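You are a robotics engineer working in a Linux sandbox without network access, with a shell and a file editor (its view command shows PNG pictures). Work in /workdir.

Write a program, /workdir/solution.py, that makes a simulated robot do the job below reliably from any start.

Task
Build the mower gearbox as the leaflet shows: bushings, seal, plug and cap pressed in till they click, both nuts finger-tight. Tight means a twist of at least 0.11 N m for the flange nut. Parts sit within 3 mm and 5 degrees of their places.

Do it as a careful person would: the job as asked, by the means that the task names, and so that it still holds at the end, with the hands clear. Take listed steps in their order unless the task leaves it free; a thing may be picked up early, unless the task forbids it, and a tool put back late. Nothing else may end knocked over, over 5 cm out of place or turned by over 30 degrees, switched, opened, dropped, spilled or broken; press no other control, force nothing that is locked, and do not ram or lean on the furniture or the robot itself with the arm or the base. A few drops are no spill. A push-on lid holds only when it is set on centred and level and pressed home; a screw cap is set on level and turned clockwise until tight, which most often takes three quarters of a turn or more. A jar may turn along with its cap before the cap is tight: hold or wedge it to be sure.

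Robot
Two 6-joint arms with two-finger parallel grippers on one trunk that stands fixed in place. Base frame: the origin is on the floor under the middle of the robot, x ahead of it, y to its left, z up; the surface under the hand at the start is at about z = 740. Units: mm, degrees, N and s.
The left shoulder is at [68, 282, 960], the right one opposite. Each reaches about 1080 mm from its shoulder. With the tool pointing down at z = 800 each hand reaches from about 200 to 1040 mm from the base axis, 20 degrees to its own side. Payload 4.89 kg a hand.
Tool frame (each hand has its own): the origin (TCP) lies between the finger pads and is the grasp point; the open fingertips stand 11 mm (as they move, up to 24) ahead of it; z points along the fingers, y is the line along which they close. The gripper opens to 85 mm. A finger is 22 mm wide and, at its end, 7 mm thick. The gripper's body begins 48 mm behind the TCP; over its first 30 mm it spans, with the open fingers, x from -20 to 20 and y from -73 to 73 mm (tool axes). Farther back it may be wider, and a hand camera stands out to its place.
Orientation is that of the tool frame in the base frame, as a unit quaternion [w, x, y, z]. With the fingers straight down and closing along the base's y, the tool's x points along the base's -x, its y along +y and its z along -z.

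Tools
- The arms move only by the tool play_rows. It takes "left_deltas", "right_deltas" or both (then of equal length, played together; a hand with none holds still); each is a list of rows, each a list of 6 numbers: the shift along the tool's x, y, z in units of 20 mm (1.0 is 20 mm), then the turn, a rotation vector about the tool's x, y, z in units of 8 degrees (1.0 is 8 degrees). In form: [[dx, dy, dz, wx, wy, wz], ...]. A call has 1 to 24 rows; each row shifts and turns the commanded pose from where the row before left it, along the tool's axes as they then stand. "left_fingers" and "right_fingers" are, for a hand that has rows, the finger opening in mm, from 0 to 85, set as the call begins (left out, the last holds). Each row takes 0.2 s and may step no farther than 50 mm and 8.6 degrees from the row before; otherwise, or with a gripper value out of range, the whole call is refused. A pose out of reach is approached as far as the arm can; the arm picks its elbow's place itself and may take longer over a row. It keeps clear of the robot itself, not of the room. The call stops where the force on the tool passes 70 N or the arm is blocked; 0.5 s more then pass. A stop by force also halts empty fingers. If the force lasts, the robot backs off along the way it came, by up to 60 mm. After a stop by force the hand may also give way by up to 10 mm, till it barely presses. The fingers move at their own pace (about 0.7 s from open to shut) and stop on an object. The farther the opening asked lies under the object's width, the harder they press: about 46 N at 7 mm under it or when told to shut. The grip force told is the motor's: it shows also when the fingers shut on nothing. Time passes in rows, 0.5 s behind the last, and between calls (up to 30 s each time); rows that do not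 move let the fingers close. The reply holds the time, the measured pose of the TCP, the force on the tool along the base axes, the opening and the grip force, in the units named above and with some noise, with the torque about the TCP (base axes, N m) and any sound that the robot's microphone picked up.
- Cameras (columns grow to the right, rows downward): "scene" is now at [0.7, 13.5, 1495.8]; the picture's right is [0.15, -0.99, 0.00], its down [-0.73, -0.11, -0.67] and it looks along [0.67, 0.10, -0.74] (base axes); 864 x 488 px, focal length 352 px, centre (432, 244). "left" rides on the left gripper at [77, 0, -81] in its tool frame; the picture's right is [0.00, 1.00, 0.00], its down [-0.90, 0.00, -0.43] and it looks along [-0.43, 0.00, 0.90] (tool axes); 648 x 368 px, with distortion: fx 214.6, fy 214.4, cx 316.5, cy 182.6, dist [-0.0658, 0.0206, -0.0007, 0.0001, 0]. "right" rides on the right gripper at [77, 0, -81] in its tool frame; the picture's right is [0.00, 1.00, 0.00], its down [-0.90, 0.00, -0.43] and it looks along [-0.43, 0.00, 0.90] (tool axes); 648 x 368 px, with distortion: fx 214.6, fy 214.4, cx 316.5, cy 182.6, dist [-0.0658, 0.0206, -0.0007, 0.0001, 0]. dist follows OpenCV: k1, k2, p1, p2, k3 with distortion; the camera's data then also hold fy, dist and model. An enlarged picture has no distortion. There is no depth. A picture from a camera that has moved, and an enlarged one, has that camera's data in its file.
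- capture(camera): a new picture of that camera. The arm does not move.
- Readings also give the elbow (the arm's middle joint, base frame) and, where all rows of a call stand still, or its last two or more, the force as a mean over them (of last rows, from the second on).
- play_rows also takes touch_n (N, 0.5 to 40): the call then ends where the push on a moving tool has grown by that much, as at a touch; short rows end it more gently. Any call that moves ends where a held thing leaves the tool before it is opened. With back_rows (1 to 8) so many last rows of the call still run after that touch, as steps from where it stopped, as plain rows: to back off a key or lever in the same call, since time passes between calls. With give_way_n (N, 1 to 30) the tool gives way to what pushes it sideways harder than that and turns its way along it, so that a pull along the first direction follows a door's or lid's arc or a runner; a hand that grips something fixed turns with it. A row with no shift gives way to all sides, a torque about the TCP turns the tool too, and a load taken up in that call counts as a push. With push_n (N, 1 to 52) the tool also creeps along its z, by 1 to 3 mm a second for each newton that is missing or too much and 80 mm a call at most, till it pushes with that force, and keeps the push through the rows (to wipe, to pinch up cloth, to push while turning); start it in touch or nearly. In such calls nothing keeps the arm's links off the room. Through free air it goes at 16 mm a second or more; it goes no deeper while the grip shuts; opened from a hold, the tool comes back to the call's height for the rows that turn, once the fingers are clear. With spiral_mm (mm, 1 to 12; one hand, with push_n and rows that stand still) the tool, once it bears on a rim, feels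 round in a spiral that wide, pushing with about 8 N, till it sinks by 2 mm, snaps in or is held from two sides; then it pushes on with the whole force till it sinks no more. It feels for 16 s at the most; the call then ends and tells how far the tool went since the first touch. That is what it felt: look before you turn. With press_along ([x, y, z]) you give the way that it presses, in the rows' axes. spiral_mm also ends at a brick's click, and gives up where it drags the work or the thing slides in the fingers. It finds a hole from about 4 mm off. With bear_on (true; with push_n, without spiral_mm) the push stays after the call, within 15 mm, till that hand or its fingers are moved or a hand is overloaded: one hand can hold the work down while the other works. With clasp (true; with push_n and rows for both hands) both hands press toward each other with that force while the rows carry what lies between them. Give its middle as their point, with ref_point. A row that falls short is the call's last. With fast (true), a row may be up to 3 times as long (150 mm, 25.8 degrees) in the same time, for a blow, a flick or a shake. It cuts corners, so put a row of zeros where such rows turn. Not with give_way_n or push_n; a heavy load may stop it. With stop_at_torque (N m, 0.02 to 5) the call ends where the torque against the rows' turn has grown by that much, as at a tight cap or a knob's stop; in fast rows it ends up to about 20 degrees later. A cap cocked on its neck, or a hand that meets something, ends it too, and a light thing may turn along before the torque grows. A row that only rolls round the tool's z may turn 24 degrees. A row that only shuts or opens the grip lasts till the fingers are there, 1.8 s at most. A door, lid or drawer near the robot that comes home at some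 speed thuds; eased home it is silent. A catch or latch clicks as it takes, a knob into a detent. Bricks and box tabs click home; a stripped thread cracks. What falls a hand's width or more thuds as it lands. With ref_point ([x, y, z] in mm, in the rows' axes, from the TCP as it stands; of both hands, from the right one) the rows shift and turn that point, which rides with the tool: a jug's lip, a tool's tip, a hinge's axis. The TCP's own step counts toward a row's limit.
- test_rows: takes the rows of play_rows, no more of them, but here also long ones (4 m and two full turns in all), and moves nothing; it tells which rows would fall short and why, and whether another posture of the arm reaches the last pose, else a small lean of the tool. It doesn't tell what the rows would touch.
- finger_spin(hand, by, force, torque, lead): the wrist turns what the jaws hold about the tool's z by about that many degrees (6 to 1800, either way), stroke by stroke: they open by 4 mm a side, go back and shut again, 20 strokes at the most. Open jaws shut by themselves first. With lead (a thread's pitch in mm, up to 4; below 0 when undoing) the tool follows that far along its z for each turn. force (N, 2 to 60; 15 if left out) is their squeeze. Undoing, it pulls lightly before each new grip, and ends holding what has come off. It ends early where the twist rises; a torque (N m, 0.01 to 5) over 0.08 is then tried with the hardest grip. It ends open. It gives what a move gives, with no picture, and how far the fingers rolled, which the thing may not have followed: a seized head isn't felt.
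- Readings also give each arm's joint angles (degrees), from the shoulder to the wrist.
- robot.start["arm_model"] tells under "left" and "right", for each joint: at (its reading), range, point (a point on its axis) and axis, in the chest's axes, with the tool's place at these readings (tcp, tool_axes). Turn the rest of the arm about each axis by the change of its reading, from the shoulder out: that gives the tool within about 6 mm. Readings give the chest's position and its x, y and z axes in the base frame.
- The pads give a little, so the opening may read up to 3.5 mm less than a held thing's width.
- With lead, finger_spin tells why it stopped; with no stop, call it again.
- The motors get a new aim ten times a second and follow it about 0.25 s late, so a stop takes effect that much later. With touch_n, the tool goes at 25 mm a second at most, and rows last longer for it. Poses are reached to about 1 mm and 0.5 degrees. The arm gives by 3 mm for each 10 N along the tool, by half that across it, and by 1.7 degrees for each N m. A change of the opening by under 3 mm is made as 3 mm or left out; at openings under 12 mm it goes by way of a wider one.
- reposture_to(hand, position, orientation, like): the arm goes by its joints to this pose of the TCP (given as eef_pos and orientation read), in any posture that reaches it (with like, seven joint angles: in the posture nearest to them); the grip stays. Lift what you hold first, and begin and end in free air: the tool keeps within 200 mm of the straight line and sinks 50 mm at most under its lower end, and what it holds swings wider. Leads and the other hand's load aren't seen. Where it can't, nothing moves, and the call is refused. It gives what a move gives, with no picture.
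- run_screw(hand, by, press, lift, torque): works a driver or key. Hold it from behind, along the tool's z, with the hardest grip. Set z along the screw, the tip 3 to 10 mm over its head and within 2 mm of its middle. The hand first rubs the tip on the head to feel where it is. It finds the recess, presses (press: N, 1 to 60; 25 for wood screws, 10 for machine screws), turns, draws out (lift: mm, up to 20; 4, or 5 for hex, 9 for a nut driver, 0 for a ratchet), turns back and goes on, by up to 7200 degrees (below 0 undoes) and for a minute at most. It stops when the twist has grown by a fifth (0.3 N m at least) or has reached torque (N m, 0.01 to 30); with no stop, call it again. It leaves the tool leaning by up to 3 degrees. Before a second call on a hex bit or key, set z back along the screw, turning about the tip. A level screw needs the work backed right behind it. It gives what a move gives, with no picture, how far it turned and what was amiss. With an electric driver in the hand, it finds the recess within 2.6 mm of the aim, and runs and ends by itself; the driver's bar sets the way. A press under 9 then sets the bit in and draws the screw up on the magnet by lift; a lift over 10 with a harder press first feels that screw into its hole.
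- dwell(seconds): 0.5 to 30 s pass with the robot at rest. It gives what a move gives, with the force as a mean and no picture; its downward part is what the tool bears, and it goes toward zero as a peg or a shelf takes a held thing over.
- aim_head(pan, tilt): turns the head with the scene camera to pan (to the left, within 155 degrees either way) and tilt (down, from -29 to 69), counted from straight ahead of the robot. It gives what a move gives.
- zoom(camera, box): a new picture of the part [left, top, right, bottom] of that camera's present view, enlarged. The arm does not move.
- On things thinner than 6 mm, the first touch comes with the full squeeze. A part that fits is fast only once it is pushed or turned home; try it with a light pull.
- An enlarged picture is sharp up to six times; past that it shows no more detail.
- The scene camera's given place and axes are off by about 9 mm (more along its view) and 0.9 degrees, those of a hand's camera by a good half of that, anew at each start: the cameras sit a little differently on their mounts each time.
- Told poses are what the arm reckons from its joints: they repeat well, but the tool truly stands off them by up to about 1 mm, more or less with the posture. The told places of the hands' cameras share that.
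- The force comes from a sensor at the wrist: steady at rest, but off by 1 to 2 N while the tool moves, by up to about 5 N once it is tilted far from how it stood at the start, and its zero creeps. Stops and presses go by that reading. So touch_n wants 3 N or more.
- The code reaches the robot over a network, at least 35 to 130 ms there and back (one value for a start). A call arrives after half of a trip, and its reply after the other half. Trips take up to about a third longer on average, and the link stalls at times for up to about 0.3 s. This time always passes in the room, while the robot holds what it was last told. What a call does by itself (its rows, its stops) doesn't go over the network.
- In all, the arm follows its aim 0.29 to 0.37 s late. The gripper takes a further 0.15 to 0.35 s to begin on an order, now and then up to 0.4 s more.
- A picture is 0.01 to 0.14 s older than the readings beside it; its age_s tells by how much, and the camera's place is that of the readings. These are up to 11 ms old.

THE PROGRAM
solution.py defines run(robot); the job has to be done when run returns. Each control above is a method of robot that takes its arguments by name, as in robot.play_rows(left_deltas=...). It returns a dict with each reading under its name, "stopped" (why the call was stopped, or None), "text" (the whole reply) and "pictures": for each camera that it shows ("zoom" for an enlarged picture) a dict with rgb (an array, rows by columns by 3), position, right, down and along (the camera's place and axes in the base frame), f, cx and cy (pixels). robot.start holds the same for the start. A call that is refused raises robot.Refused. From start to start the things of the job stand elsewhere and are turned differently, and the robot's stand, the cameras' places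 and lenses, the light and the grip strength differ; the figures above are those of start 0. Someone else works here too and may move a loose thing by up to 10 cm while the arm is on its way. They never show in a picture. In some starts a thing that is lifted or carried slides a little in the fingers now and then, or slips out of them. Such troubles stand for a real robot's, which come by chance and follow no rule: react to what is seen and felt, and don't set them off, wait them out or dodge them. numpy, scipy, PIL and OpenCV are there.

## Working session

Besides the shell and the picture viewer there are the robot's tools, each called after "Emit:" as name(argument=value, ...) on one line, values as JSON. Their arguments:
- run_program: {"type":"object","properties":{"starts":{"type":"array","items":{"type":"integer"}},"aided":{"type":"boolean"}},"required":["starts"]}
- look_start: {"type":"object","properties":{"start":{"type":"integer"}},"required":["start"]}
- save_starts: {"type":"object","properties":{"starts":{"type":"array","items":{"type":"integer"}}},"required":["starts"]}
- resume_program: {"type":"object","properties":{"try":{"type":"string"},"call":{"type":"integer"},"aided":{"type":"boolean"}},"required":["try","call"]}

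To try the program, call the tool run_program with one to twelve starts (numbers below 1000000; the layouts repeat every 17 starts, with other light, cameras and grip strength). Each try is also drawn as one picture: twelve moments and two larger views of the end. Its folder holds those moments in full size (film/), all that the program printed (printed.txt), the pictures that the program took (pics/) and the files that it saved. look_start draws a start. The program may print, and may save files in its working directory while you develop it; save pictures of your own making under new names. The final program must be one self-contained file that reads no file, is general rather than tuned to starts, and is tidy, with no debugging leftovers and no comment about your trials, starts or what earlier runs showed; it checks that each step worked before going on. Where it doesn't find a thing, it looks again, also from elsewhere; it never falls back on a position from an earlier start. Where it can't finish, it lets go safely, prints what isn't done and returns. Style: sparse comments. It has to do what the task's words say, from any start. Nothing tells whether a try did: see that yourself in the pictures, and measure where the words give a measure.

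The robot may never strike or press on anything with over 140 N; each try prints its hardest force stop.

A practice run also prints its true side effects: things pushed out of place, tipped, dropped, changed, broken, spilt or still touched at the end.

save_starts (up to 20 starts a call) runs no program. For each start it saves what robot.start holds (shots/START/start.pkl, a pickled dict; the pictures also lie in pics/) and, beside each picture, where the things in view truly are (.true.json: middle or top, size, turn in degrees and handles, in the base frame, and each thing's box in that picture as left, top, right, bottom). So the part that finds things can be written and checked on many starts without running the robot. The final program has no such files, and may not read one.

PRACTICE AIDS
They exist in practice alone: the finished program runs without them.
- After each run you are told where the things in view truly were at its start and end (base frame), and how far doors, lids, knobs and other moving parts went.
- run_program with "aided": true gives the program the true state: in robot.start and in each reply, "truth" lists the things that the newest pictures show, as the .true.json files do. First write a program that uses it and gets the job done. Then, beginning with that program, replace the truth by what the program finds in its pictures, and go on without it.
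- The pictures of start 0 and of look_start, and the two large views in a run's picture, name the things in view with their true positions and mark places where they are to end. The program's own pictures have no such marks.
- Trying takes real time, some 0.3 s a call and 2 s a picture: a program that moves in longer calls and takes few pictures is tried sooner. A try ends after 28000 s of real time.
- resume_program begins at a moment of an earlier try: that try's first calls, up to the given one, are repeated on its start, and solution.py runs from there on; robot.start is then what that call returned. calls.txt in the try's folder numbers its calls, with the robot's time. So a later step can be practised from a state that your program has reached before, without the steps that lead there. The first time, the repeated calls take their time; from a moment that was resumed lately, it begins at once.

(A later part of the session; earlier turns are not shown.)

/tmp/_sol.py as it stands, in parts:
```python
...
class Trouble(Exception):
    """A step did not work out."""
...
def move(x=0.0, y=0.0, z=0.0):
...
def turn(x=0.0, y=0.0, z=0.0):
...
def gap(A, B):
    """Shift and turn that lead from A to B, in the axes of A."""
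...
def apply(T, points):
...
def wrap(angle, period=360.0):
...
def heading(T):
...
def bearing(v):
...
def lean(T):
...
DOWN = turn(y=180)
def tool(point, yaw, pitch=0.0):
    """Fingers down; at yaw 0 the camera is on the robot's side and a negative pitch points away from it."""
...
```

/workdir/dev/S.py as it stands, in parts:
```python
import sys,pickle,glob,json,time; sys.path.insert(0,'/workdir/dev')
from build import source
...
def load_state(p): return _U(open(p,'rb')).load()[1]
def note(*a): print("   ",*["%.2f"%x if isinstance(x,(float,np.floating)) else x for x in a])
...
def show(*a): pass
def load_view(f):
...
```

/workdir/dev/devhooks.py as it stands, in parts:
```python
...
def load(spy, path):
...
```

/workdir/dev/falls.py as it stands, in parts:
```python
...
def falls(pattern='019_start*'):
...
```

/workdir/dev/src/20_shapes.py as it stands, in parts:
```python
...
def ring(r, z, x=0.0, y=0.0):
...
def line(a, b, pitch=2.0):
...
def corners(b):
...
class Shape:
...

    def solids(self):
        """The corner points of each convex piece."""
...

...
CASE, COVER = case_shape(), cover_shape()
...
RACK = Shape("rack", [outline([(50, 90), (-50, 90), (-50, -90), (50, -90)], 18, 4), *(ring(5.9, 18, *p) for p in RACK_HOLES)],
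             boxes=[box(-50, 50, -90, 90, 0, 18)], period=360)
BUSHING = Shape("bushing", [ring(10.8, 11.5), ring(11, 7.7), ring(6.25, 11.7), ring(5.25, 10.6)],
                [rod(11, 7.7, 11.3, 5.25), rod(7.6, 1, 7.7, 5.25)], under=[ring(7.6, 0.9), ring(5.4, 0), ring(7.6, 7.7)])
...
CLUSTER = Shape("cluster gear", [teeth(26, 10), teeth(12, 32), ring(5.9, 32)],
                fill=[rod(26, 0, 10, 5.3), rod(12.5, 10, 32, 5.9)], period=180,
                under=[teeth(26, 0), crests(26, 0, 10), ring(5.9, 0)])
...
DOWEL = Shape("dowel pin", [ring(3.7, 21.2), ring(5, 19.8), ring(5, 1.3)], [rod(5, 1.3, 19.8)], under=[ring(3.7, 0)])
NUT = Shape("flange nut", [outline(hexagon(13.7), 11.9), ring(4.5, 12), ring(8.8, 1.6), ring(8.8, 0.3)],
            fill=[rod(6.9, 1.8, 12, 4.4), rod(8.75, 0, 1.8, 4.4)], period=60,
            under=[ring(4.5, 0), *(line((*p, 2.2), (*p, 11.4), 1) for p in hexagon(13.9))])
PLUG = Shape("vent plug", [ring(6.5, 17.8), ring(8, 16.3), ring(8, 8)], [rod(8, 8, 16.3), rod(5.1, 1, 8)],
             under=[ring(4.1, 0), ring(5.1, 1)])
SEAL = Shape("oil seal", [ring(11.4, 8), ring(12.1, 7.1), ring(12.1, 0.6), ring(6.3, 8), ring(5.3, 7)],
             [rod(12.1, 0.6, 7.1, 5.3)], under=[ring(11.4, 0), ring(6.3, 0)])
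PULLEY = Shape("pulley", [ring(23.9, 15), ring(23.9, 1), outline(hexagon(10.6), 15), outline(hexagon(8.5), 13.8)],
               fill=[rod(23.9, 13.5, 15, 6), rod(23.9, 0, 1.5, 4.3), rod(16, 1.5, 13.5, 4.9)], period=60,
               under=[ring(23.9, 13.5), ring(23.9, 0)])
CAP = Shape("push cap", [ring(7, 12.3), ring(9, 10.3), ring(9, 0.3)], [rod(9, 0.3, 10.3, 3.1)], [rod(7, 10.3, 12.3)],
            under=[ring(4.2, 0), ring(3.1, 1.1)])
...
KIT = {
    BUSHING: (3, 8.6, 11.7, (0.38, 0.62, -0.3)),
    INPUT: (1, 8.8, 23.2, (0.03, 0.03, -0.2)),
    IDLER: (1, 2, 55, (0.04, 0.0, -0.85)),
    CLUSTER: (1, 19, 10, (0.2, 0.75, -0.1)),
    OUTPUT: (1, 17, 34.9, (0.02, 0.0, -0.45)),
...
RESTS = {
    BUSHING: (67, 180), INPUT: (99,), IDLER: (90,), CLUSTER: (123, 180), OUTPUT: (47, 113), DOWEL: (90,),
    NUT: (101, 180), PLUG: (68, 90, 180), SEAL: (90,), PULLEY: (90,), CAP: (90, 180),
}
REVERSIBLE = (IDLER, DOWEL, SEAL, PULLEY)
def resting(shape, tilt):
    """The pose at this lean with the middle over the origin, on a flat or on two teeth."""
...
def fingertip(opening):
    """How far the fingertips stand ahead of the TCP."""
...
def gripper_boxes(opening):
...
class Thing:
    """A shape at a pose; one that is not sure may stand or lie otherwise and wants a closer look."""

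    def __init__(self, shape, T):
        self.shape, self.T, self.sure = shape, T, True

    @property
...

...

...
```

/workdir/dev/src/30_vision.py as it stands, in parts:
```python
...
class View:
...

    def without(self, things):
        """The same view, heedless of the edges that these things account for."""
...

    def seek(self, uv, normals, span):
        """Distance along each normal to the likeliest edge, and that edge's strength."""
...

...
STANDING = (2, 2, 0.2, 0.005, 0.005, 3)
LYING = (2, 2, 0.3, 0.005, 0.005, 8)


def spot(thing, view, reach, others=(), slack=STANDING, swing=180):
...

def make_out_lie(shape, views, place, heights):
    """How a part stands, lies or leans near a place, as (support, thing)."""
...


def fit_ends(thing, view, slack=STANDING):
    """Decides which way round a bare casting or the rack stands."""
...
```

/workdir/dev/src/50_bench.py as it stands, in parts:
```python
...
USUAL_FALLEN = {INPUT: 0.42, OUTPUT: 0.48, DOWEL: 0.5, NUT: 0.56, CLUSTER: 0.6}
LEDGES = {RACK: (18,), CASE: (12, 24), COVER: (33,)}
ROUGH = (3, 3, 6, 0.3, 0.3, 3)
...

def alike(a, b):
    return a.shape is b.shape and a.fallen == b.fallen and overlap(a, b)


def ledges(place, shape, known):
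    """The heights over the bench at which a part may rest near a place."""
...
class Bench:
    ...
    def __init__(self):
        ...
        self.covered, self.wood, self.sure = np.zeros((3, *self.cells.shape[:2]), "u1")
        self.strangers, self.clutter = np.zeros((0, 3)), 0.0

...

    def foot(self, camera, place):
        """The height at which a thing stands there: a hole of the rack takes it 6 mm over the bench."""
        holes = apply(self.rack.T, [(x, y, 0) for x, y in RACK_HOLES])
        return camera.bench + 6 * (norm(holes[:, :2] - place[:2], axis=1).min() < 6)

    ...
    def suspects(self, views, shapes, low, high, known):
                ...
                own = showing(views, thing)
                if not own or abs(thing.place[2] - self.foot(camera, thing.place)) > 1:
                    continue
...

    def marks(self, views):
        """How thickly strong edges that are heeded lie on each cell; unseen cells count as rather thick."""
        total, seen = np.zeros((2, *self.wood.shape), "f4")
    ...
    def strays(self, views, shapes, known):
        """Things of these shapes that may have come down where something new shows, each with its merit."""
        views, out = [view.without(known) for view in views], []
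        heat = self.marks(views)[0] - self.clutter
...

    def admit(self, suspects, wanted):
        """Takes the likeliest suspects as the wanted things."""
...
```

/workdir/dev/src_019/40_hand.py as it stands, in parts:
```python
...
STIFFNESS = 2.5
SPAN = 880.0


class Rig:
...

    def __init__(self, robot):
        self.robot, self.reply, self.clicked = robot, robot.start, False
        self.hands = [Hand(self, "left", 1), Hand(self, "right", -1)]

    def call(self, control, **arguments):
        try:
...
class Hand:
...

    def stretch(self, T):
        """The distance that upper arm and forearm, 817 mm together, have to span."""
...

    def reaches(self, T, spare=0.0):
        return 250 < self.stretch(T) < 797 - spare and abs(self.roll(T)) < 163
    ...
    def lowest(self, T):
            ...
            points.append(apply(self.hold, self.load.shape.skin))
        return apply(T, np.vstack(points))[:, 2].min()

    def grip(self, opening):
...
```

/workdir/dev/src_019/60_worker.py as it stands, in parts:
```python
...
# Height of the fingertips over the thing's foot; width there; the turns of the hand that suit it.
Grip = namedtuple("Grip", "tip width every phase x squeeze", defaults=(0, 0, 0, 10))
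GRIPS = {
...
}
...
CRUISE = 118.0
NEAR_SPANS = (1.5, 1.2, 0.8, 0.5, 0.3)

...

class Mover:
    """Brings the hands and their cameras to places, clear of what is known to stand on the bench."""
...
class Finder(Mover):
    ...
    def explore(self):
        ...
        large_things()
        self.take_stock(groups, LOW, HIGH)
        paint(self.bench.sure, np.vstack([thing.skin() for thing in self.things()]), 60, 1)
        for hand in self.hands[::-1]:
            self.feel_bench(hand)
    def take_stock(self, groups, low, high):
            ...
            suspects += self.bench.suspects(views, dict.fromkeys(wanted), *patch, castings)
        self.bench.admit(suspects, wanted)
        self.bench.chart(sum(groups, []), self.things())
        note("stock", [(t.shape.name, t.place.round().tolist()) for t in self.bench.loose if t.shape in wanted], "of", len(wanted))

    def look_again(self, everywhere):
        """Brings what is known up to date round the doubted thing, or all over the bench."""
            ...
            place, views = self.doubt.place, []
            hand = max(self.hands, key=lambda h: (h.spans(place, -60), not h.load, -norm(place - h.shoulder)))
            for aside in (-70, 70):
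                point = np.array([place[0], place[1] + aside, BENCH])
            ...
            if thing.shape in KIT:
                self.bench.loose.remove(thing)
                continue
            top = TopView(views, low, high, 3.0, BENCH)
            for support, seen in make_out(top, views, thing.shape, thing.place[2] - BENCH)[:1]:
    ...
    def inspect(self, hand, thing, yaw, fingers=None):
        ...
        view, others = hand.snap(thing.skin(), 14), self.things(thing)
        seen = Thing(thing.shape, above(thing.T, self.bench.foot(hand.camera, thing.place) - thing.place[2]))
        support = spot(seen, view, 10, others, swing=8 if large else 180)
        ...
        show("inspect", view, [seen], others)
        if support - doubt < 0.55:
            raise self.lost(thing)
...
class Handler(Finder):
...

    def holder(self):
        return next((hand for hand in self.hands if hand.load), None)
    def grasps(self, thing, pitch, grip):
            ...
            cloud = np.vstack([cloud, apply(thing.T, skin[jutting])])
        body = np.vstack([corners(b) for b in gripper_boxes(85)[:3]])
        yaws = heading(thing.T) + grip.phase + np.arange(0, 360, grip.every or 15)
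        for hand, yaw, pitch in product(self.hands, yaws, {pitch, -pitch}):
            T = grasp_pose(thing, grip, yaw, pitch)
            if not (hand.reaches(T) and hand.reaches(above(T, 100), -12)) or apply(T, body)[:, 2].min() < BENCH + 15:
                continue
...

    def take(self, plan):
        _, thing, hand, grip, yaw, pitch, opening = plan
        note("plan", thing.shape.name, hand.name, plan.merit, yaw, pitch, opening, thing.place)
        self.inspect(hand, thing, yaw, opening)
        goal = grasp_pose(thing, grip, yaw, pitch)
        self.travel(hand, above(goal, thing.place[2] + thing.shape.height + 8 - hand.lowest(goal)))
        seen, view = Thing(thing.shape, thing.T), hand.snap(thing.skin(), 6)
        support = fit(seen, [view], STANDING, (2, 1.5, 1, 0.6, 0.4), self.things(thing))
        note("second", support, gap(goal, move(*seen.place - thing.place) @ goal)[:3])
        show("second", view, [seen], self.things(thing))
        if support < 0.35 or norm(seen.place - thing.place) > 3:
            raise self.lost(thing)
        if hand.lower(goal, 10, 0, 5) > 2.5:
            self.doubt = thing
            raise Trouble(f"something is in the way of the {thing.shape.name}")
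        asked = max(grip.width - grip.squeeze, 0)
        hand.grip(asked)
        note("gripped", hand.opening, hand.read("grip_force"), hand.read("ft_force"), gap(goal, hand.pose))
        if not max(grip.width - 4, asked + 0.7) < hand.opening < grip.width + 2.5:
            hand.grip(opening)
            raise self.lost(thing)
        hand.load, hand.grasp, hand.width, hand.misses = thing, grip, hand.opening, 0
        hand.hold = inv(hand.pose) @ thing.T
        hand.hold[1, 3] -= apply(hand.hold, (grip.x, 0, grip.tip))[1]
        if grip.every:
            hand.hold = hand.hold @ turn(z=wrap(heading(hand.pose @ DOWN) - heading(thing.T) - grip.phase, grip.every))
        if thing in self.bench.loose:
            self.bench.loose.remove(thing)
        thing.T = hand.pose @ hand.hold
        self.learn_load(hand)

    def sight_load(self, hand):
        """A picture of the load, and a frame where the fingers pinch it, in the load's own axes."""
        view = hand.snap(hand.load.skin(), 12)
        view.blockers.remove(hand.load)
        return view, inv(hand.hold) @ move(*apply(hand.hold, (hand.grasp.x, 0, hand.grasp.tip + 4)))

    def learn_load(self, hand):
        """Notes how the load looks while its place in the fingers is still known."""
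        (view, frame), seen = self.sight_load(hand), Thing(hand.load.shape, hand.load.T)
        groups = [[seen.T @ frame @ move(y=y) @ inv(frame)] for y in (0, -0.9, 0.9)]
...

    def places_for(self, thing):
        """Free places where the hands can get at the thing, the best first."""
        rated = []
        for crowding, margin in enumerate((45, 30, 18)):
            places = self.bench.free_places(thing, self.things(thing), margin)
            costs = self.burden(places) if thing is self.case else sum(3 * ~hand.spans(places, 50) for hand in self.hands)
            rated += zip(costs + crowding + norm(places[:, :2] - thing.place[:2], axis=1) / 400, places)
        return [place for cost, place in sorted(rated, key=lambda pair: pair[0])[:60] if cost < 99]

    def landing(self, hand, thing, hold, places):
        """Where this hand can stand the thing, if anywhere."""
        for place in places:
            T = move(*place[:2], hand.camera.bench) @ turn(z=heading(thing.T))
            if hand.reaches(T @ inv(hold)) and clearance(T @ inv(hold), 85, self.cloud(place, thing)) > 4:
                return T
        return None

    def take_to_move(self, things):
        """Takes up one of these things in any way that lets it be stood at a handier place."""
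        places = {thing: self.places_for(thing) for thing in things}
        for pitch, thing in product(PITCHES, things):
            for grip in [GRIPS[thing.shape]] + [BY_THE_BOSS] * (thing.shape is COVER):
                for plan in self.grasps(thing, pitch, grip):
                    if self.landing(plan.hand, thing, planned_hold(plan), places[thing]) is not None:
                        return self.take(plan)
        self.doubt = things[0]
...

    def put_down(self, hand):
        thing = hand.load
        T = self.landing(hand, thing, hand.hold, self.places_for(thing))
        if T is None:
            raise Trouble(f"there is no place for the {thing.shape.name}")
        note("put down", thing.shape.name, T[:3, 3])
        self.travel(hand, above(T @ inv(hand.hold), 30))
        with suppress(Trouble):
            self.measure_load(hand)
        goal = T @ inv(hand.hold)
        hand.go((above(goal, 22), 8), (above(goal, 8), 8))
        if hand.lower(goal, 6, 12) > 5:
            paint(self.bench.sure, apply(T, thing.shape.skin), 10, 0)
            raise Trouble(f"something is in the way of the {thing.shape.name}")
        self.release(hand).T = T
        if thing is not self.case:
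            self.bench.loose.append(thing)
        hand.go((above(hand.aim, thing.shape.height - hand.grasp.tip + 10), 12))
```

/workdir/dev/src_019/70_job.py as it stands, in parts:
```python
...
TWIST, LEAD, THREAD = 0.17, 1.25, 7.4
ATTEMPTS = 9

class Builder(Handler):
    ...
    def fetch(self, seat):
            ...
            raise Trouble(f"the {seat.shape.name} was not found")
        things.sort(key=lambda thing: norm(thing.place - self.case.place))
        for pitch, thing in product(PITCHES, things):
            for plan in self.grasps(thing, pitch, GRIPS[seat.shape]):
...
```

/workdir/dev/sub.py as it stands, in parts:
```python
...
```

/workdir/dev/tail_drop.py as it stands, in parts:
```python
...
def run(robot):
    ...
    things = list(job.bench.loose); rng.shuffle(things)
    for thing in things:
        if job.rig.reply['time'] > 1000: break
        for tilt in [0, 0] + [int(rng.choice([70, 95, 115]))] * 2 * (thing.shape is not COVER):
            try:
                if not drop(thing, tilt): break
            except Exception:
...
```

```bash
cd /workdir/dev; cat > /tmp/e.py <<'EOF'
exec(open('/workdir/dev/sub.py').read())
sub('20_shapes.py',
('''    """A shape at a pose; one that is not sure may stand or lie otherwise and wants a closer look."""

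    def __init__(self, shape, T):
        self.shape, self.T, self.sure = shape, T, True
''','''    def __init__(self, shape, T):
        self.shape, self.T, self.examined = shape, T, False
'''),
('''    def solids(self):''','''    def body(self):
        """Points that lie close together all over a round part."""
        rings = [ring(r, z) for _, _, r, z0, z1, _ in self.tubes for z in np.linspace(z0, z1, 2 + int(z1 - z0))]
        return np.vstack([self.all_edges, *rings])[:, :3]

    def tops(self):
        """Points on the upper faces of the boxes."""
        return np.vstack([np.zeros((0, 3))] + [np.mgrid[x0 + 2:x1:5, y0 + 2:y1:5, z:z + 1].reshape(3, -1).T
                                               for x0, y0, _, x1, y1, z in self.boxes])

    def solids(self):'''),
)
between('30_vision.py','    def without(self','    def seek(self','''    def without(self, things, wholly):
        """The same view, heedless of the edges of these things; some of them are left out wholly."""
        view = copy(self)
        view.heeded = self.uncovered(wholly)
        for thing in (thing for thing in things if thing not in wholly):
            for point, uv, normal in zip(*self.trace(thing, things, True)):
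                scale = self.K[0, 0] / norm(point - self.eye)
                ends = np.int32(uv + 0.5 + np.outer((2, -2), normal[::-1] * (scale, -scale)))
                cv2.line(view.heeded, *ends.tolist(), 0, int(2.5 * scale + 2))
        return view

''')
between('30_vision.py','def make_out_lie','def fit_ends','''def make_out_lie(shape, views, place, heights, tilts=None):
    """How a part stands, lies or leans near a place, as (support, thing)."""
    res, half = np.clip(shape.size / 25, 0.5, 1.2), shape.size + 18
    spans, found = res * np.array([5, 4, 3, 2, 1.2, 0.8]), []
    for view, z in product(views, heights):
        top = TopView([view], place[:2] - half, place[:2] + half, res, view.camera.bench + z)
        for tilt in tilts or (0, *RESTS[shape]):
            for group in np.array_split(stances(shape, 0, tilt, res), 6 if tilt % 180 else 1):
                thing = top.find(shape, group, 1, view.eye - (*place[:2], top.bench))[0][1]
                slack = LEANING if tilts else LYING
                fit_level(thing, [view], LYING, spans[2:4])
                found.append((fit_level(thing, views, slack, spans[1:]) - 0.05 * bool(z) - 0.05 * bool(tilts), thing))
    for _, thing in sorted(found, key=lambda hit: -hit[0])[:4]:
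        free = Thing(shape, thing.T)
        found.append((fit_level(free, views, LEANING, spans) - 0.08, free))
    return max(found, key=lambda hit: hit[0])


''')
sub('30_vision.py',("LYING = (2, 2, 0.3, 0.005, 0.005, 8)\n","LYING = (2, 2, 0.3, 0.005, 0.005, 8)\nLEANING = (3, 3, 4, 8, 8, 8)\n"))
between('40_hand.py','    def stretch(self','    def reaches(self','''    def joints(self, T):
        """The wrist's three joints at this pose, from the shoulder; there are none near where they line up."""
        angle, wrist = self.plane(T)
        across = turn(z=angle)[:3, 1]
        link = np.cross(T[:3, 2], across)
        joint = wrist - 100 * link / norm(link)
        return np.array([wrist, joint, joint - across * (joint @ across)] * bool(norm(link) > 0.45)).reshape(-1, 3)

    def stretch(self, T):
        """The distance that upper arm and forearm, 817 mm together, have to span."""
        return next((norm(joint) for joint in self.joints(T)[2:]), 1000.0)

    def room(self, T, opening, cloud):
        """How far the gripper and the wrist keep from a cloud of points at this pose, and the wrist from the bench."""
        gaps = [min(norm(cloud - joint, axis=1).min(initial=999), joint[2] - BENCH - 15) - WRIST
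                for joint in self.joints(T) + self.shoulder]
        return min([clearance(T, opening, cloud), *gaps])

''')
sub('40_hand.py',("SPAN = 880.0\n","SPAN = 880.0\nWRIST = 60.0\n"),
("        return apply(T, np.vstack(points))[:, 2].min()\n","        return min([apply(T, np.vstack(points))[:, 2].min(), *self.joints(T)[:, 2] + self.shoulder[2] - WRIST])\n"))
sub('50_bench.py',
("LEDGES = {RACK: (18,),","LEDGES = {RACK: (6, 18),"),
("self.strangers, self.clutter = np.zeros((0, 3)), 0.0","self.strangers, self.clutter = np.zeros((0, 3)), None"),
('''        """How thickly strong edges that are heeded lie on each cell; unseen cells count as rather thick."""''','''        """How thickly strong edges that are heeded lie on each cell, and which cells are seen."""'''),
('''    def marks(self''','''    def stands(self, thing):
        """Whether a part stands upright on the bench or in the rack."""
        return lean(thing.T) < 1 and abs(thing.place[2] - self.foot(BENCH, thing.place)) < 3.5

    def unexplained(self, views, known):
        return [view.without(known, [t for t in known if t in self.loose and t.shape in KIT]) for view in views]

    def learn_clutter(self, views, known):
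        """Notes what shows on the bench before anything has been moved."""
        marks, seen = self.marks(self.unexplained(views, known))
        self.clutter = 0.8 * cv2.dilate(np.float32(np.where(seen, marks, 0.5)), np.ones((5, 5)))
        for thing in known:
            if thing.shape in (CASE, COVER):
                paint(self.clutter, thing.skin(), 16, 0)

    def marks(self'''),
("views, out = [view.without(known) for view in views], []","views, out = self.unexplained(views, known), []"),
("def foot(self, camera, place):","def foot(self, bench, place):"),
("return camera.bench + 6 *","return bench + 6 *"),
("self.foot(camera, thing.place)","self.foot(camera.bench, thing.place)"),
)
between('50_bench.py','    def admit(self',None,'''    def admit(self, suspects, wanted, confirm):
        """Takes the likeliest suspects that are confirmed as the wanted things."""
        wanted, tried = list(wanted), []
        suspects = [(merit - 0.3 * sum(alike(thing, other) for other in self.wrong), thing) for merit, thing in suspects]
        for merit, thing in sorted(suspects, key=lambda hit: -hit[0] + 0.4 * (hit[1].shape is DOWEL)):
            rivals = [t for t in self.loose if t.shape in KIT and self.clutter is None] + [t for t in tried if t.shape is thing.shape]
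            if merit < 0.55 or thing.shape not in wanted or len(tried) > 4 or any(overlap(thing, t) for t in rivals):
                continue
            if confirm(thing):
                wanted.remove(thing.shape)
                self.loose.append(thing)
            else:
                tried.append(thing)
        self.wrong += tried
''')
sub('50_bench.py',("def alike(a, b):\n    return a.shape is b.shape and a.fallen == b.fallen and overlap(a, b)\n\n\n","def alike(a, b):\n    return a.shape is b.shape and norm(a.middle[:2] - b.middle[:2]) < 8 + a.shape.size / 3\n\n\n"))
between('50_bench.py','            rivals =','            if confirm','''            if merit < 0.55 or thing.shape not in wanted or len(tried) > 4 or any(alike(thing, t) for t in tried):
                continue
            if any(alike(thing, t) or self.stands(thing) and self.stands(t) and overlap(thing, t) for t in self.loose if t.shape in KIT):
                continue
''')

sub('60_worker.py',
('Grip = namedtuple("Grip", "tip width every phase x squeeze", defaults=(0, 0, 0, 10))','Grip = namedtuple("Grip", "tip width every phase x y squeeze", defaults=(0, 0, 0, 0, 10))'),
('''class Mover:''','''def way_costs(shape, hold, width):
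    """The pitches of the hand at which a held part could be let go, and what speaks against each."""
    x, _, z = hold[:3, 2]
    pitches = np.degrees(np.arctan2(x, -z)) % 3 + np.arange(-75, 73, 3)
    up = np.array([np.sin(np.radians(pitches)), 0 * pitches, -np.cos(np.radians(pitches))])
    leans = np.degrees(np.arccos(np.clip(hold[:3, 2] @ up, -1, 1)))
    leans = np.minimum(leans, 180 - leans) if shape in REVERSIBLE else leans
    part, fingers = (apply(hold, shape.skin) @ up).min(0), fingertip(width) * up[2] - 11 * np.abs(up[0])
    hover, steady = np.maximum(part - fingers + 0.8, 0), STEADY.get(shape, 1.5)
    standing = 2 * (leans / steady) ** 2 + 2 * (hover / min(steady / 2, 5)) ** 2
    lying = 6 + leans / 30 + hover / 3 + np.abs(leans[:, None] - RESTS[shape]).min(1) / 6
    costs = np.where(standing < 3.5, standing, lying) + steepness(pitches)
    return pitches, costs + 99 * ((BACK @ up).min(0) < np.minimum(part, fingers) + 12)


def steepness(pitch):
    return np.maximum(np.abs(pitch) - 40, 0) / 12 + np.abs(pitch) / 100


def ways_down(shape, hold, width):
    """Poses about a point of the bench in which a held part can be let go, the best first."""
    pitches, costs = way_costs(shape, hold, width)
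    poses = [tool((0, 0, 0), 0, pitches[k]) @ hold for k in np.argsort(costs) if costs[k] < 99]
    return [move(*-apply(T, (0, 0, shape.height / 2))[:2], -apply(T, shape.skin)[:, 2].min()) @ T for T in poses]


def pinches(thing):
    """The grips that would hold a part however it lies, as (firmness, pose of the tool, grip)."""
    body = apply(thing.T, thing.shape.body())
    (*_, floor), (*_, top), reach = body.min(0), body.max(0), thing.shape.size + 12
    for aside, pitch in product(range(0, 360, 15), range(-56, 57, 8)):
        if aside % (180 if 8 < lean(thing.T) < 172 else 45) and pitch % 24:
            continue
        frame = tool((*thing.middle[:2], floor), bearing(thing.T[:, 2]) + aside, pitch)
        x, y, z = np.float32(apply(inv(frame), body).T)
        sin, cos = np.sin(np.radians(pitch)), np.cos(np.radians(pitch))
        tips = np.array([(u, h + 11 * abs(sin)) for h in (1.2, 3, 6, 10, 16, 24, 34, 45) if h < top - floor - 2
                         for u in np.arange(-reach, reach, reach / 11)]) @ [[cos, sin], [sin, -cos]]
        inside = np.minimum(11 - np.abs(x - np.float32(tips[:, :1])), np.float32(tips[:, 1:]) - z)
        sides = []
        for sign in (1, -1):
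            out = np.where(inside > -1.5, sign * y, -99)
            touch = np.float32((out > out.max(1, keepdims=True) - 0.6) & (inside > 0))
            mx, mz, square = (touch @ np.c_[x, z, x * x + z * z]).T / np.maximum(touch.sum(1), 1)
            spread = np.sqrt(np.maximum(square - mx ** 2 - mz ** 2, 0))
            sides.append(np.c_[mx, sign * out.max(1), mz, np.minimum((inside * touch).max(1), 6), np.minimum(spread, 4)])
        for tip, a, b in zip(tips, *sides):
            width, (depth, spread), middle = a[1] - b[1], np.minimum(a[3:], b[3:]), (a[:3] + b[:3]) / 2
            skew = norm((a - b)[:3:2]) / max(width, 1)
            if depth > 1.5 and 5 < width < 74 and skew < 0.6:
                point = apply(frame, middle)
                firmness = depth / 2 + spread / 2 - 4 * skew - norm(point - thing.middle) / 25 - steepness(pitch)
                gx, gy, gz = apply(inv(thing.T), point)
                grip = GRIPS[thing.shape]._replace(tip=gz, width=width, every=0, x=gx, y=gy)
                yield firmness, frame @ move(tip[0], middle[1], tip[1] - fingertip(width)), grip


class Mover:'''),
('''NEAR_SPANS =''','''BACK = np.vstack([corners(b) for b in gripper_boxes(85)[:3]])
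# The lean from which a part still settles on its foot with ease.
STEADY = {CLUSTER: 40, PULLEY: 34, SEAL: 28, CAP: 20, NUT: 17, BUSHING: 10, PLUG: 6, DOWEL: 5}
NEAR_SPANS ='''),
('''        self.take_stock(groups, LOW, HIGH)
''','''        self.take_stock(groups, LOW, HIGH)
        self.bench.learn_clutter(views, self.things())
'''),
('''        self.bench.admit(suspects, wanted)
''','''        if self.bench.clutter is None:
            self.bench.admit(suspects, wanted, lambda thing: True)
        elif wanted:
            suspects += self.bench.strays(sum(groups, []), dict.fromkeys(wanted), self.things())
            self.bench.admit(suspects, wanted, self.examine)
'''),
('''            hand = max(self.hands, key=lambda h: (h.spans(place, -60), not h.load, -norm(place - h.shoulder)))
''','''            hand = self.scout(place)
'''),
('''    def look_again(self''','''    def scout(self, place):
        return max(self.hands, key=lambda hand: (hand.spans(place, -60), not hand.load, -norm(place - hand.shoulder)))

    def examine(self, thing):
        """Makes out from two sides how a part stands or lies; tells whether it is there."""
        shape, middle, others, views = thing.shape, thing.middle, self.things(thing), []
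        hand = self.scout(middle)
        for aside in (-50, 50):
            self.look_at(hand, middle, hand.plane(tool(middle, 0))[0] + aside, 200, 0, 20)
            views += self.bench.unexplained([hand.snap(middle, (shape.height + shape.radius) / 2 + 16)], others)
        heights = ledges(middle, shape, others)
        support, seen = make_out_lie(shape, views, middle, heights)
        if support < 0.9 * usual(seen) and self.bench.crowded(thing, others):
            support, seen = max((support, seen), make_out_lie(shape, views, middle, heights, ODD_TILTS), key=lambda hit: hit[0])
        merit = support / usual(seen) - 0.25 * max(off_colour(seen, views) - 1.5, 0)
        note("examine", shape.name, support, merit, off_colour(seen, views), lean(seen.T), seen.middle, seen.skin()[:, 2].min())
        for view in views:
            show("examine", view, [seen], others)
        if merit < 0.68:
            return False
        thing.T, thing.examined = above(seen.T, BENCH - hand.camera.bench), True
        if shape in REVERSIBLE and lean(thing.T) > 90:
            thing.T = thing.T @ move(z=shape.height) @ DOWN
        erect = Thing(shape, move(*thing.place) @ turn(z=heading(thing.T)))
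        if lean(thing.T) < 3.5 and self.bench.stands(erect):
            thing.T = erect.T
        return True

    def look_again(self'''),
('''            self.bench.loose.remove(thing)
            self.bench.wrong.append(thing)
''','''            self.bench.loose.remove(thing)
'''),
("self.bench.foot(hand.camera, thing.place)","self.bench.foot(hand.camera.bench, thing.place)"),
("if support - doubt < 0.55:","if support - doubt < (0.5 if thing.examined or large else 0.65):"),
('''        body = np.vstack([corners(b) for b in gripper_boxes(85)[:3]])
''',''),("apply(T, body)[:, 2].min() < BENCH + 15","apply(T, BACK)[:, 2].min() < BENCH + 15"),
("(hand.grasp.x, 0, hand.grasp.tip + 4)","(hand.grasp.x, hand.grasp.y, hand.grasp.tip + 4)"),
)
sub('50_bench.py',('''    def unexplained(self''','''    def crowded(self, thing, others):
        """Whether there is anything near a part that it could lean on."""
        points = np.vstack([self.strangers] + [other.skin() for other in others])
        return norm(points[:, :2] - thing.middle[:2], axis=1).min() < 1.3 * thing.shape.size + 5

    def unexplained(self'''),("ROUGH =","ODD_TILTS = (15, 35, 55, 75, 105, 135, 160)\nROUGH ="))
between('60_worker.py','    def take(self, plan)','    def sight_load','''    def take(self, plan):
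        _, thing, hand, grip, yaw, pitch, opening = plan
        note("plan", thing.shape.name, hand.name, plan.merit, yaw, pitch, opening, thing.place)
        self.inspect(hand, thing, yaw, opening)
        self.seize(hand, thing, grasp_pose(thing, grip, yaw, pitch), grip, opening)

    def seize(self, hand, thing, goal, grip, opening):
        self.travel(hand, above(goal, thing.skin()[:, 2].max() + 8 - hand.lowest(goal)), opening)
        seen, view = Thing(thing.shape, thing.T), hand.snap(thing.skin(), 6)
        support = fit_level(seen, [view], STANDING, (2, 1.5, 1, 0.6, 0.4), self.things(thing))
        note("second", support, gap(goal, move(*seen.middle - thing.middle) @ goal)[:3])
        show("second", view, [seen], self.things(thing))
        if support < min(0.35, usual(thing) / 2) or norm(seen.middle - thing.middle) > 3:
            raise self.lost(thing)
        if hand.lower(goal, 10, 0, 5) > 2.5:
            self.doubt = thing
            raise Trouble(f"something is in the way of the {thing.shape.name}")
        asked = max(grip.width - grip.squeeze, 0)
        hand.grip(asked)
        note("gripped", hand.opening, hand.read("grip_force"), hand.read("ft_force"), gap(goal, hand.pose))
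        if not max(grip.width - 5, asked + 0.7) < hand.opening < grip.width + 2.5:
            hand.grip(opening)
            raise self.lost(thing)
        hand.load, hand.grasp, hand.width, hand.misses = thing, grip, hand.opening, 0
        hand.hold = inv(hand.pose) @ thing.T
        hand.hold[1, 3] -= apply(hand.hold, (grip.x, grip.y, grip.tip))[1]
        if grip.every:
            hand.hold = hand.hold @ turn(z=wrap(heading(hand.pose @ DOWN) - heading(thing.T) - grip.phase, grip.every))
        if thing in self.bench.loose:
            self.bench.loose.remove(thing)
        thing.T = hand.pose @ hand.hold
        self.learn_load(hand)

    def pinch(self, thing):
        """Takes up a part that does not stand as it should, if there is room; best so that it can be stood up."""
        shape, own, plans = thing.shape, apply(thing.T, thing.shape.body()), []
        cloud = np.vstack([self.cloud(thing.middle, thing)] + [apply(t.T, t.shape.tops()) for t in self.things(thing)])
        rated = [(firmness - way_costs(shape, inv(T) @ thing.T, grip.width)[1].min() + self.chance.normal(0, 0.3), T, grip)
                 for firmness, T, grip in pinches(thing) if apply(T, BACK)[:, 2].min() > own[:, 2].min() + 12]
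        for merit, T, grip in sorted(rated, key=lambda hit: -hit[0]):
            if plans and merit < max(plan[0] for plan in plans) or len(plans) > 40:
                break
            for hand, spare in product(self.hands, (16, 7)):
                opening = min(grip.width + spare, 85)
                if not (hand.reaches(T) and hand.reaches(above(T, 110), -12)) or clearance(T, grip.width + 3, own) < 0.5:
                    continue
                room = min(hand.room(T, opening, cloud), clearance(above(T, 14), opening, own) + 1)
                if room > 1.5:
                    awkward = abs(hand.roll(T)) / 120 + hand.stretch(T) / 700 + 0.3 * self.parked(hand)
                    plans.append((merit - 5 / room - awkward + spare / 16, hand, T, grip, opening))
        if not plans:
            return False
        merit, hand, T, grip, opening = max(plans, key=lambda plan: plan[0])
        note("pinch", shape.name, hand.name, merit, lean(T @ DOWN), grip, opening, way_costs(shape, inv(T) @ thing.T, grip.width)[1].min())
        thing.T, T = (above(P, hand.camera.bench - BENCH) for P in (thing.T, T))
        self.seize(hand, thing, T, grip, opening)
        return True

''')
between('60_worker.py','    def places_for','    def take_to_move','''    def places_for(self, thing):
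        """Free places where the hands can get at the thing, the best first."""
        rated, erect = [], Thing(thing.shape, move(*thing.middle) @ turn(z=heading(thing.T) * (thing.shape not in KIT)))
        for crowding, margin in enumerate((45, 30, 18)):
            places = self.bench.free_places(erect, self.things(thing), margin)
            costs = self.burden(places) if thing is self.case else sum(3 * ~hand.spans(places, 50) for hand in self.hands)
            rated += zip(costs + crowding + norm(places[:, :2] - erect.place[:2], axis=1) / 400, places)
        return [place for cost, place in sorted(rated, key=lambda pair: pair[0])[:240:4] if cost < 99]

    def landing(self, hand, thing, hold, width, places):
        """Where and how this hand can put the thing down, if anywhere."""
        groups = [[turn(z=heading(thing.T))]]
        if thing.shape in KIT:
            groups = [[turn(z=a) @ T for a in range(0, 360, 30)] for T in ways_down(thing.shape, hold, width)]
        for group, place in product(groups, places):
            cloud = self.cloud(place, thing)
            poses = [move(*place[:2], hand.camera.bench) @ T @ inv(hold) for T in group]
            for T in sorted(poses, key=lambda T: abs(hand.roll(T)) + norm(gap(hand.aim, T)[3:]) / 2):
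                spare = lean(T @ DOWN) / 2
                if hand.reaches(T, spare) and hand.reaches(above(T, 110), -12) and hand.room(T, 85, cloud) > 4:
                    if norm(apply(T @ hold, thing.shape.skin[::9])[:, None] - cloud[::5], axis=2).min(initial=99) > 6:
                        return T @ hold
        return None

''')
sub('60_worker.py',("self.landing(plan.hand, thing, planned_hold(plan), places[thing])","self.landing(plan.hand, thing, planned_hold(plan), grip.width, places[thing])"),
('''    def holder(self):''','''    def __init__(self, robot):
        super().__init__(robot)
        self.chance = np.random.default_rng(0)

    def holder(self):'''))
between('60_worker.py','    def put_down',None,'''    def put_down(self, hand):
        thing = hand.load
        T = self.landing(hand, thing, hand.hold, hand.grasp.width, self.places_for(thing))
        if T is None:
            raise Trouble(f"there is no place for the {thing.shape.name}")
        note("put down", thing.shape.name, T[:3, 3], lean(T), lean(T @ inv(hand.hold) @ DOWN))
        self.travel(hand, above(T @ inv(hand.hold), 30))
        with suppress(Trouble):
            self.measure_load(hand)
        goal = T @ inv(hand.hold)
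        goal = above(goal, max(hand.camera.bench - hand.lowest(goal), 0))
        hand.go((above(goal, 22), 8), (above(goal, 8), 8))
        if hand.lower(goal, 5, 12) > 5:
            paint(self.bench.sure, apply(T, thing.shape.skin), 10, 0)
            raise Trouble(f"something is in the way of the {thing.shape.name}")
        self.release(hand).T = T
        if thing is not self.case:
            self.bench.loose.append(thing)
        hand.go((above(hand.aim, thing.skin()[:, 2].max() + 8 - hand.lowest(hand.aim)), 12))
        if hand.grasp not in (GRIPS[thing.shape], BY_THE_BOSS) and not self.examine(thing):
            raise self.lost(thing)

    def set_right(self, thing):
        """Stands a part up on the bench, in several goes if need be; loose things in the way are moved."""
        for _ in range(6):
            if self.bench.stands(thing):
                return
            if not self.pinch(thing):
                near = [other for other in self.bench.loose if other is not thing and self.bench.stands(other)
                        and norm(other.skin() - thing.middle, axis=1).min() < thing.shape.size + 35]
                if not near:
                    break
                self.take_to_move(near)
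            self.put_down(self.holder())
        if not self.bench.stands(thing):
            self.lost(thing)
            raise Trouble(f"the {thing.shape.name} cannot be stood up")
''')
sub('70_job.py',
('''        things.sort(key=lambda thing: norm(thing.place - self.case.place))
''','''        for thing in things:
            if thing.shape in KIT:
                self.set_right(thing)
        things.sort(key=lambda thing: norm(thing.place - self.case.place))
'''),("ATTEMPTS = 9","ATTEMPTS = 12"))
EOF
python3 /tmp/e.py; cat > /tmp/t6.py <<'EOF'
import sys; sys.path.insert(0,'/workdir/dev')
from falls import *
import S,os
F=falls(); sel=[int(a) for a in sys.argv[1:] if a.isdigit()]
POSES=pickle.load(open('/tmp/poses.pkl','rb')) if os.path.exists('/tmp/poses.pkl') else {}
class R:
    def __init__(s,n): s.start=pickle.load(open(f'/workdir/shots/{n%17}/start.pkl','rb'))
OUT=[]
S.note=lambda *a:0
class J(Builder):
    def seize(s,hand,thing,T,grip,opening):
        hand.load,hand.grasp,hand.hold=thing,grip,inv(T)@thing.T; s.bench.loose.remove(thing); hand.aim=T
        ax=abs(hand.hold[1,2]); OUT.append(f"{hand.name[0]} p{-gap(turn(z=heading(T@DOWN))@DOWN,T)[4]*-1:.0f} w{grip.width:.0f}+{opening-grip.width:.0f} z{grip.tip:.0f} ay{ax:.1f}")
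    def put_down(s,hand):
        thing=hand.load; T=s.landing(hand,thing,hand.hold,hand.grasp.width,s.places_for(thing))
        if T is None: raise Trouble('no landing')
        G=T@inv(hand.hold); hov=hand.camera.bench-hand.lowest(G); L=lean(T); sh=thing.shape
        if sh in REVERSIBLE: L=min(L,180-L)
        OUT.append(f"-> p{gap(turn(z=heading(G@DOWN))@DOWN,G)[4]:.0f} lean{L:.0f} hov{hov:.1f} |")
        hand.load=None; s.bench.loose.append(thing); m=apply(T,(0,0,sh.height/2))
        if L<=1.4*STEADY.get(sh,1.5): thing.T=move(*m[:2],740)
        else: thing.T=move(*m[:2],740)@turn(z=bearing(T[:,2]))@resting(sh,min(RESTS[sh],key=lambda r:abs(r-L)))
    def take_to_move(s,things): raise Trouble('would move '+things[0].shape.name)
for k,f in enumerate(F):
    if not f['near'] or (sel and k not in sel) or ('-e' in sys.argv and k%2) or ('-o' in sys.argv and not k%2): continue
    vs=[load_view(p) for p in f['near']]; others=vs[0][2]; vs=[v[0] for v in vs]; tr=f['true']; c=np.array(tr['centre'],float)
    if k not in POSES: POSES[k]=above(make_out_lie(f['shape'],vs,c,(0,8,16,24) if k==21 else (0,))[1].T,740-vs[0].camera.bench); pickle.dump(POSES,open('/tmp/poses.pkl','wb'))
    if '-p' in sys.argv: continue
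    old=load_state(f['dir']+'/state_-1.pkl'); job=J(R(int(f['dir'].split('start')[1]))); job.bench=old.bench; job.case=old.case
    th=Thing(f['shape'],POSES[k]); job.bench.loose=[t for t in others if t.shape not in (CASE,RACK)]+[th]
    OUT.clear(); t0=time.time()
    try: job.set_right(th)
    except Trouble as t: OUT.append('<<<< '+str(t))
    print(k,f['name'][:6],tr['tilt'],*OUT,'%.0fs'%(time.time()-t0),flush=True)
EOF
export OMP_NUM_THREADS=1; python3 /tmp/t6.py -p;  (timeout 400 python3 /tmp/t6.py -e > /tmp/o1.txt 2>&1 &) ; timeout 400 python3 /tmp/t6.py -o > /tmp/o2.txt 2>&1; sleep 20; sort -n /tmp/o1.txt /tmp/o2.txt
```

```text
0 oil se 90 <<<< would move cover 76s
2 flange 101 r p56 w17+16 z8 ay0.0 -> p-36 lean9 hov1.1 | 0s
3 dowel  90 l p48 w10+16 z16 ay0.0 -> p-42 lean0 hov0.0 | 1s
4 output 113 l p-40 w10+16 z64 ay0.0 -> p73 lean0 hov0.0 | 2s
5 bushin 180 r p0 w15+16 z3 ay0.0 -> p0 lean180 hov0.0 | l p0 w15+16 z3 ay0.0 -> p-0 lean180 hov0.0 | l p0 w15+16 z3 ay0.0 -> p-0 lean180 hov0.0 | l p0 w15+16 z3 ay0.0 -> p0 lean180 hov0.0 | r p-0 w15+16 z3 ay0.0 -> p-0 lean180 hov0.0 | l p0 w15+16 z3 ay0.0 -> p-0 lean180 hov0.0 | <<<< the bushing cannot be stood up 6s
6 idler  90 l p40 w10+16 z23 ay0.0 -> p-50 lean0 hov0.0 | 1s
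7 bushin 67 r p-40 w22+16 z9 ay0.0 -> p24 lean3 hov0.0 | 1s
8 cluste 122 r p48 w55+16 z6 ay0.0 -> p-41 lean33 hov0.0 | 1s
9 pulley 13 l p8 w48+16 z7 ay0.0 -> p2 lean6 hov2.3 | 1s
10 vent p 90 r p48 w16+16 z13 ay0.0 -> p-42 lean0 hov0.0 | 1s
11 bushin 180 r p0 w15+16 z3 ay0.0 -> p-0 lean180 hov0.0 | r p0 w15+16 z3 ay0.0 -> p0 lean180 hov0.0 | r p0 w15+16 z3 ay0.0 -> p-0 lean180 hov0.0 | r p0 w15+16 z3 ay0.0 -> p0 lean180 hov0.0 | r p0 w15+16 z3 ay0.0 -> p-0 lean180 hov0.0 | r p0 w15+16 z3 ay0.0 -> p-0 lean180 hov0.0 | <<<< the bushing cannot be stood up 4s
13 flange 101 l p8 w18+16 z1 ay0.0 -> p9 lean102 hov0.0 | l p48 w16+16 z10 ay0.0 -> p-44 lean9 hov0.4 | 2s
15 output 47 l p32 w55+16 z31 ay0.0 -> p-15 lean0 hov0.0 | 3s
17 idler  90 l p40 w10+16 z23 ay0.0 -> p-50 lean0 hov0.0 | 1s
21 input  105 l p56 w15+16 z41 ay0.0 -> p-49 lean0 hov0.0 | 3s
23 pulley 90 l p40 w48+16 z9 ay0.0 -> p-38 lean12 hov2.0 | 2s
25 idler  90 r p40 w10+16 z35 ay0.0 -> p-50 lean0 hov0.0 | 1s
27 input  99 r p48 w15+16 z41 ay0.0 -> p-51 lean0 hov0.0 | 2s
29 vent p 90 r p-40 w16+16 z13 ay0.0 -> p50 lean0 hov0.0 | 1s
39 dowel  90 l p48 w10+16 z16 ay0.0 -> p-42 lean0 hov0.0 | 1s
41 vent p 90 l p48 w16+16 z13 ay0.0 -> p-42 lean0 hov0.0 | 1s
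43 output 113 l p16 w10+16 z73 ay0.0 -> p-49 lean48 hov0.0 | l p24 w55+16 z30 ay0.0 -> p-23 lean0 hov0.0 | 8s
53 bushin 180 l p0 w15+16 z3 ay0.0 -> p-0 lean180 hov-0.0 | l p0 w15+16 z3 ay0.0 -> p-0 lean180 hov0.0 | l p0 w15+16 z3 ay0.0 -> p0 lean180 hov0.0 | l p0 w15+16 z3 ay0.0 -> p-0 lean180 hov0.0 | l p0 w15+16 z3 ay0.0 -> p-0 lean180 hov0.0 | l p0 w15+16 z3 ay0.0 -> p0 lean180 hov0.0 | <<<< the bushing cannot be stood up 7s
55 oil se 90 l p40 w24+16 z5 ay0.0 -> p-41 lean9 hov0.1 | 2s
57 output 113 l p32 w55+16 z29 ay0.0 -> p-33 lean48 hov0.0 | l p8 w55+16 z30 ay0.0 -> p-39 lean0 hov0.3 | 8s
59 bushin 180 l p0 w15+16 z3 ay0.0 -> p-0 lean180 hov-0.0 | l p0 w15+16 z3 ay0.0 -> p-0 lean180 hov0.0 | l p0 w15+16 z3 ay0.0 -> p-0 lean180 hov0.0 | l p0 w15+16 z3 ay0.0 -> p-0 lean180 hov0.0 | l p0 w15+16 z3 ay0.0 -> p-0 lean180 hov0.0 | l p0 w15+16 z3 ay0.0 -> p0 lean180 hov0.0 | <<<< the bushing cannot be stood up 5s
61 dowel  90 l p-40 w10+16 z17 ay0.0 -> p50 lean0 hov0.0 | 0s
```

```bash
cd /workdir/dev; cat > /tmp/e.py <<'EOF'
exec(open('/workdir/dev/sub.py').read())
sub('60_worker.py',
("    lying = 6 + leans / 30 + hover / 3 +","    lying = 8 + leans / 30 + 7 * (leans > 135) + hover / 3 +"))
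between('60_worker.py','        for merit, T, grip in sorted(rated','        if not plans:','''        close = cloud[norm(cloud - thing.middle, axis=1) < shape.size + 35]
        for merit, T, grip in sorted(rated, key=lambda hit: -hit[0]):
            if plans and merit < max(plan[0] for plan in plans) or len(plans) > 40:
                break
            hands = (hand for hand in self.hands if hand.reaches(T) and hand.reaches(above(T, 110), -12))
            if clearance(T, grip.width + 7, close) < 1.5 or clearance(T, grip.width + 3, own[::3]) < 0.5:
                continue
            for hand, spare in product(hands, (16, 7)):
                opening = min(grip.width + spare, 85)
                room = min(hand.room(T, opening, cloud), clearance(above(T, 14), opening, own[::3]) + 1)
                if room > 1.5:
                    awkward = abs(hand.roll(T)) / 120 + hand.stretch(T) / 700 + 0.3 * self.parked(hand)
                    plans.append((merit - 5 / room - awkward + spare / 16, hand, T, grip, opening))
''')
EOF
python3 /tmp/e.py; export OMP_NUM_THREADS=1; (timeout 400 python3 /tmp/t6.py -e > /tmp/o1.txt 2>&1 &) ; timeout 400 python3 /tmp/t6.py -o > /tmp/o2.txt 2>&1; while pgrep -f t6.py >/dev/null; do sleep 2; done; sort -n /tmp/o1.txt /tmp/o2.txt | sed 's/ ay0.0//g; s/ hov-\?0.0//g' | cut -c1-200
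```

```text
0 oil se 90 <<<< would move cover 6s
2 flange 101 r p56 w17+16 z8 -> p-36 lean9 hov1.1 | 1s
3 dowel  90 l p48 w10+16 z16 -> p-42 lean0 | 2s
4 output 113 l p-40 w10+16 z64 -> p73 lean0 | 3s
5 bushin 180 r p56 w15+16 z2 -> p-40 lean84 hov3.5 | l p-24 w22+16 z10 -> p40 lean3 | 4s
6 idler  90 l p40 w10+16 z23 -> p-50 lean0 | 1s
7 bushin 67 r p-40 w22+16 z9 -> p24 lean3 | 2s
8 cluste 122 r p48 w55+16 z6 -> p-41 lean33 | 3s
9 pulley 13 l p8 w48+16 z7 -> p2 lean6 hov2.3 | 2s
10 vent p 90 r p48 w16+16 z13 -> p-42 lean0 | 1s
11 bushin 180 r p56 w22+16 z8 -> p-43 lean81 hov1.9 | r p24 w22+16 z10 -> p-40 lean3 | 3s
12 input  99 l p48 w15+16 z41 -> p-51 lean0 | 2s
13 flange 101 l p8 w18+16 z1 -> p9 lean102 | l p48 w16+16 z10 -> p-44 lean9 hov0.4 | 3s
14 vent p 68 l p24 w16+16 z13 -> p-44 lean0 | 1s
15 output 47 l p32 w55+16 z31 -> p-15 lean0 | 4s
16 bushin 67 l p-40 w22+16 z9 -> p24 lean3 | 1s
17 idler  90 l p40 w10+16 z23 -> p-50 lean0 | 1s
18 bushin 67 r p32 w22+16 z11 -> p-35 lean0 | 12s
20 dowel  90 l p-40 w10+16 z17 -> p50 lean0 | 1s
21 input  105 l p56 w15+16 z41 -> p-49 lean0 | 3s
22 dowel  90 l p48 w10+16 z16 -> p-42 lean0 | 1s
23 pulley 90 l p40 w48+16 z9 -> p-38 lean12 hov2.0 | 3s
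24 cluste 180 l p24 w55+16 z5 -> p-33 lean123 | l p48 w55+16 z5 -> p-42 lean33 | 9s
25 idler  90 r p40 w10+16 z35 -> p-50 lean0 | 1s
26 oil se 90 r p40 w24+16 z5 -> p-41 lean9 hov0.1 | 1s
27 input  99 r p48 w15+16 z41 -> p-51 lean0 | 2s
28 flange 101 r p8 w18+16 z1 -> p7 lean102 | r p-8 w18+16 z1 -> p-9 lean102 | r p-24 w18+16 z1 -> p59 lean18 hov1.3 | 5s
29 vent p 90 r p-40 w16+16 z13 -> p50 lean0 | 2s
30 dowel  90 r p-24 w10+16 z19 -> p63 lean3 | 1s
38 idler  0 l p0 w10+16 z39 -> p1 lean0 | 6s
39 dowel  90 l p48 w10+16 z16 -> p-42 lean0 | 1s
41 vent p 90 l p48 w16+16 z13 -> p-42 lean0 | 2s
42 42 flange 101 l p-24 w13+16 z6 ay0.9 -> p-25 lean101 | l p40 w18+16 z1 -> p-43 lean18 hov2.8 | 61s
43 output 113 l p16 w10+16 z73 -> p-49 lean48 | l p24 w55+16 z30 -> p-23 lean0 | 11s
44 bushin 180 l p0 w15+16 z3 -> p-0 lean180 | l p0 w15+16 z3 -> p0 lean180 | l p0 w15+16 z3 -> p0 lean180 | l p0 w15+16 z3 -> p-0 lean180 | l p0 w15+16 z3 -> p0 lean180 | l p0 w15+16 z3 -> p-0 lean180
52 input  99 l p48 w15+16 z41 -> p-51 lean0 | 1s
53 bushin 180 l p56 w15+16 z2 -> p-40 lean84 hov1.5 | r p-24 w22+16 z10 -> p40 lean3 | 5s
54 bushin 180 l p0 w15+16 z3 -> p-0 lean180 | l p-0 w15+16 z3 -> p0 lean180 | l p-0 w15+16 z3 -> p-0 lean180 | l p0 w15+16 z3 -> p0 lean180 | l p0 w15+16 z3 -> p0 lean180 | l p0 w15+16 z3 -> p0 lean18
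55 oil se 90 l p40 w24+16 z5 -> p-41 lean9 hov0.1 | 3s
57 output 113 l p32 w55+16 z29 -> p-33 lean48 | l p8 w55+16 z30 -> p-39 lean0 hov0.3 | 11s
58 dowel  90 l p-40 w10+16 z17 -> p50 lean0 | 0s
59 bushin 180 l p-40 w15+16 z2 -> p59 lean81 hov6.2 | l p40 w22+16 z9 -> p-27 lean0 | 4s
60 cluste 123 r p24 w42+16 z5 ay0.4 -> p-55 lean53 | 60s
61 dowel  90 l p-40 w10+16 z17 -> p50 lean0 | 1s
62 idler  90 l p-40 w10+16 z34 -> p50 lean0 | 1s
64 vent p 180 r p-0 w16+16 z12 -> p-0 lean180 | l p-0 w16+16 z12 -> p0 lean180 | l p0 w16+16 z11 -> p0 lean180 | l p0 w16+16 z12 -> p0 lean180 | l p0 w16+16 z12 -> p0 lean180 | l p0 w16+16 z12 -> p0 l
```

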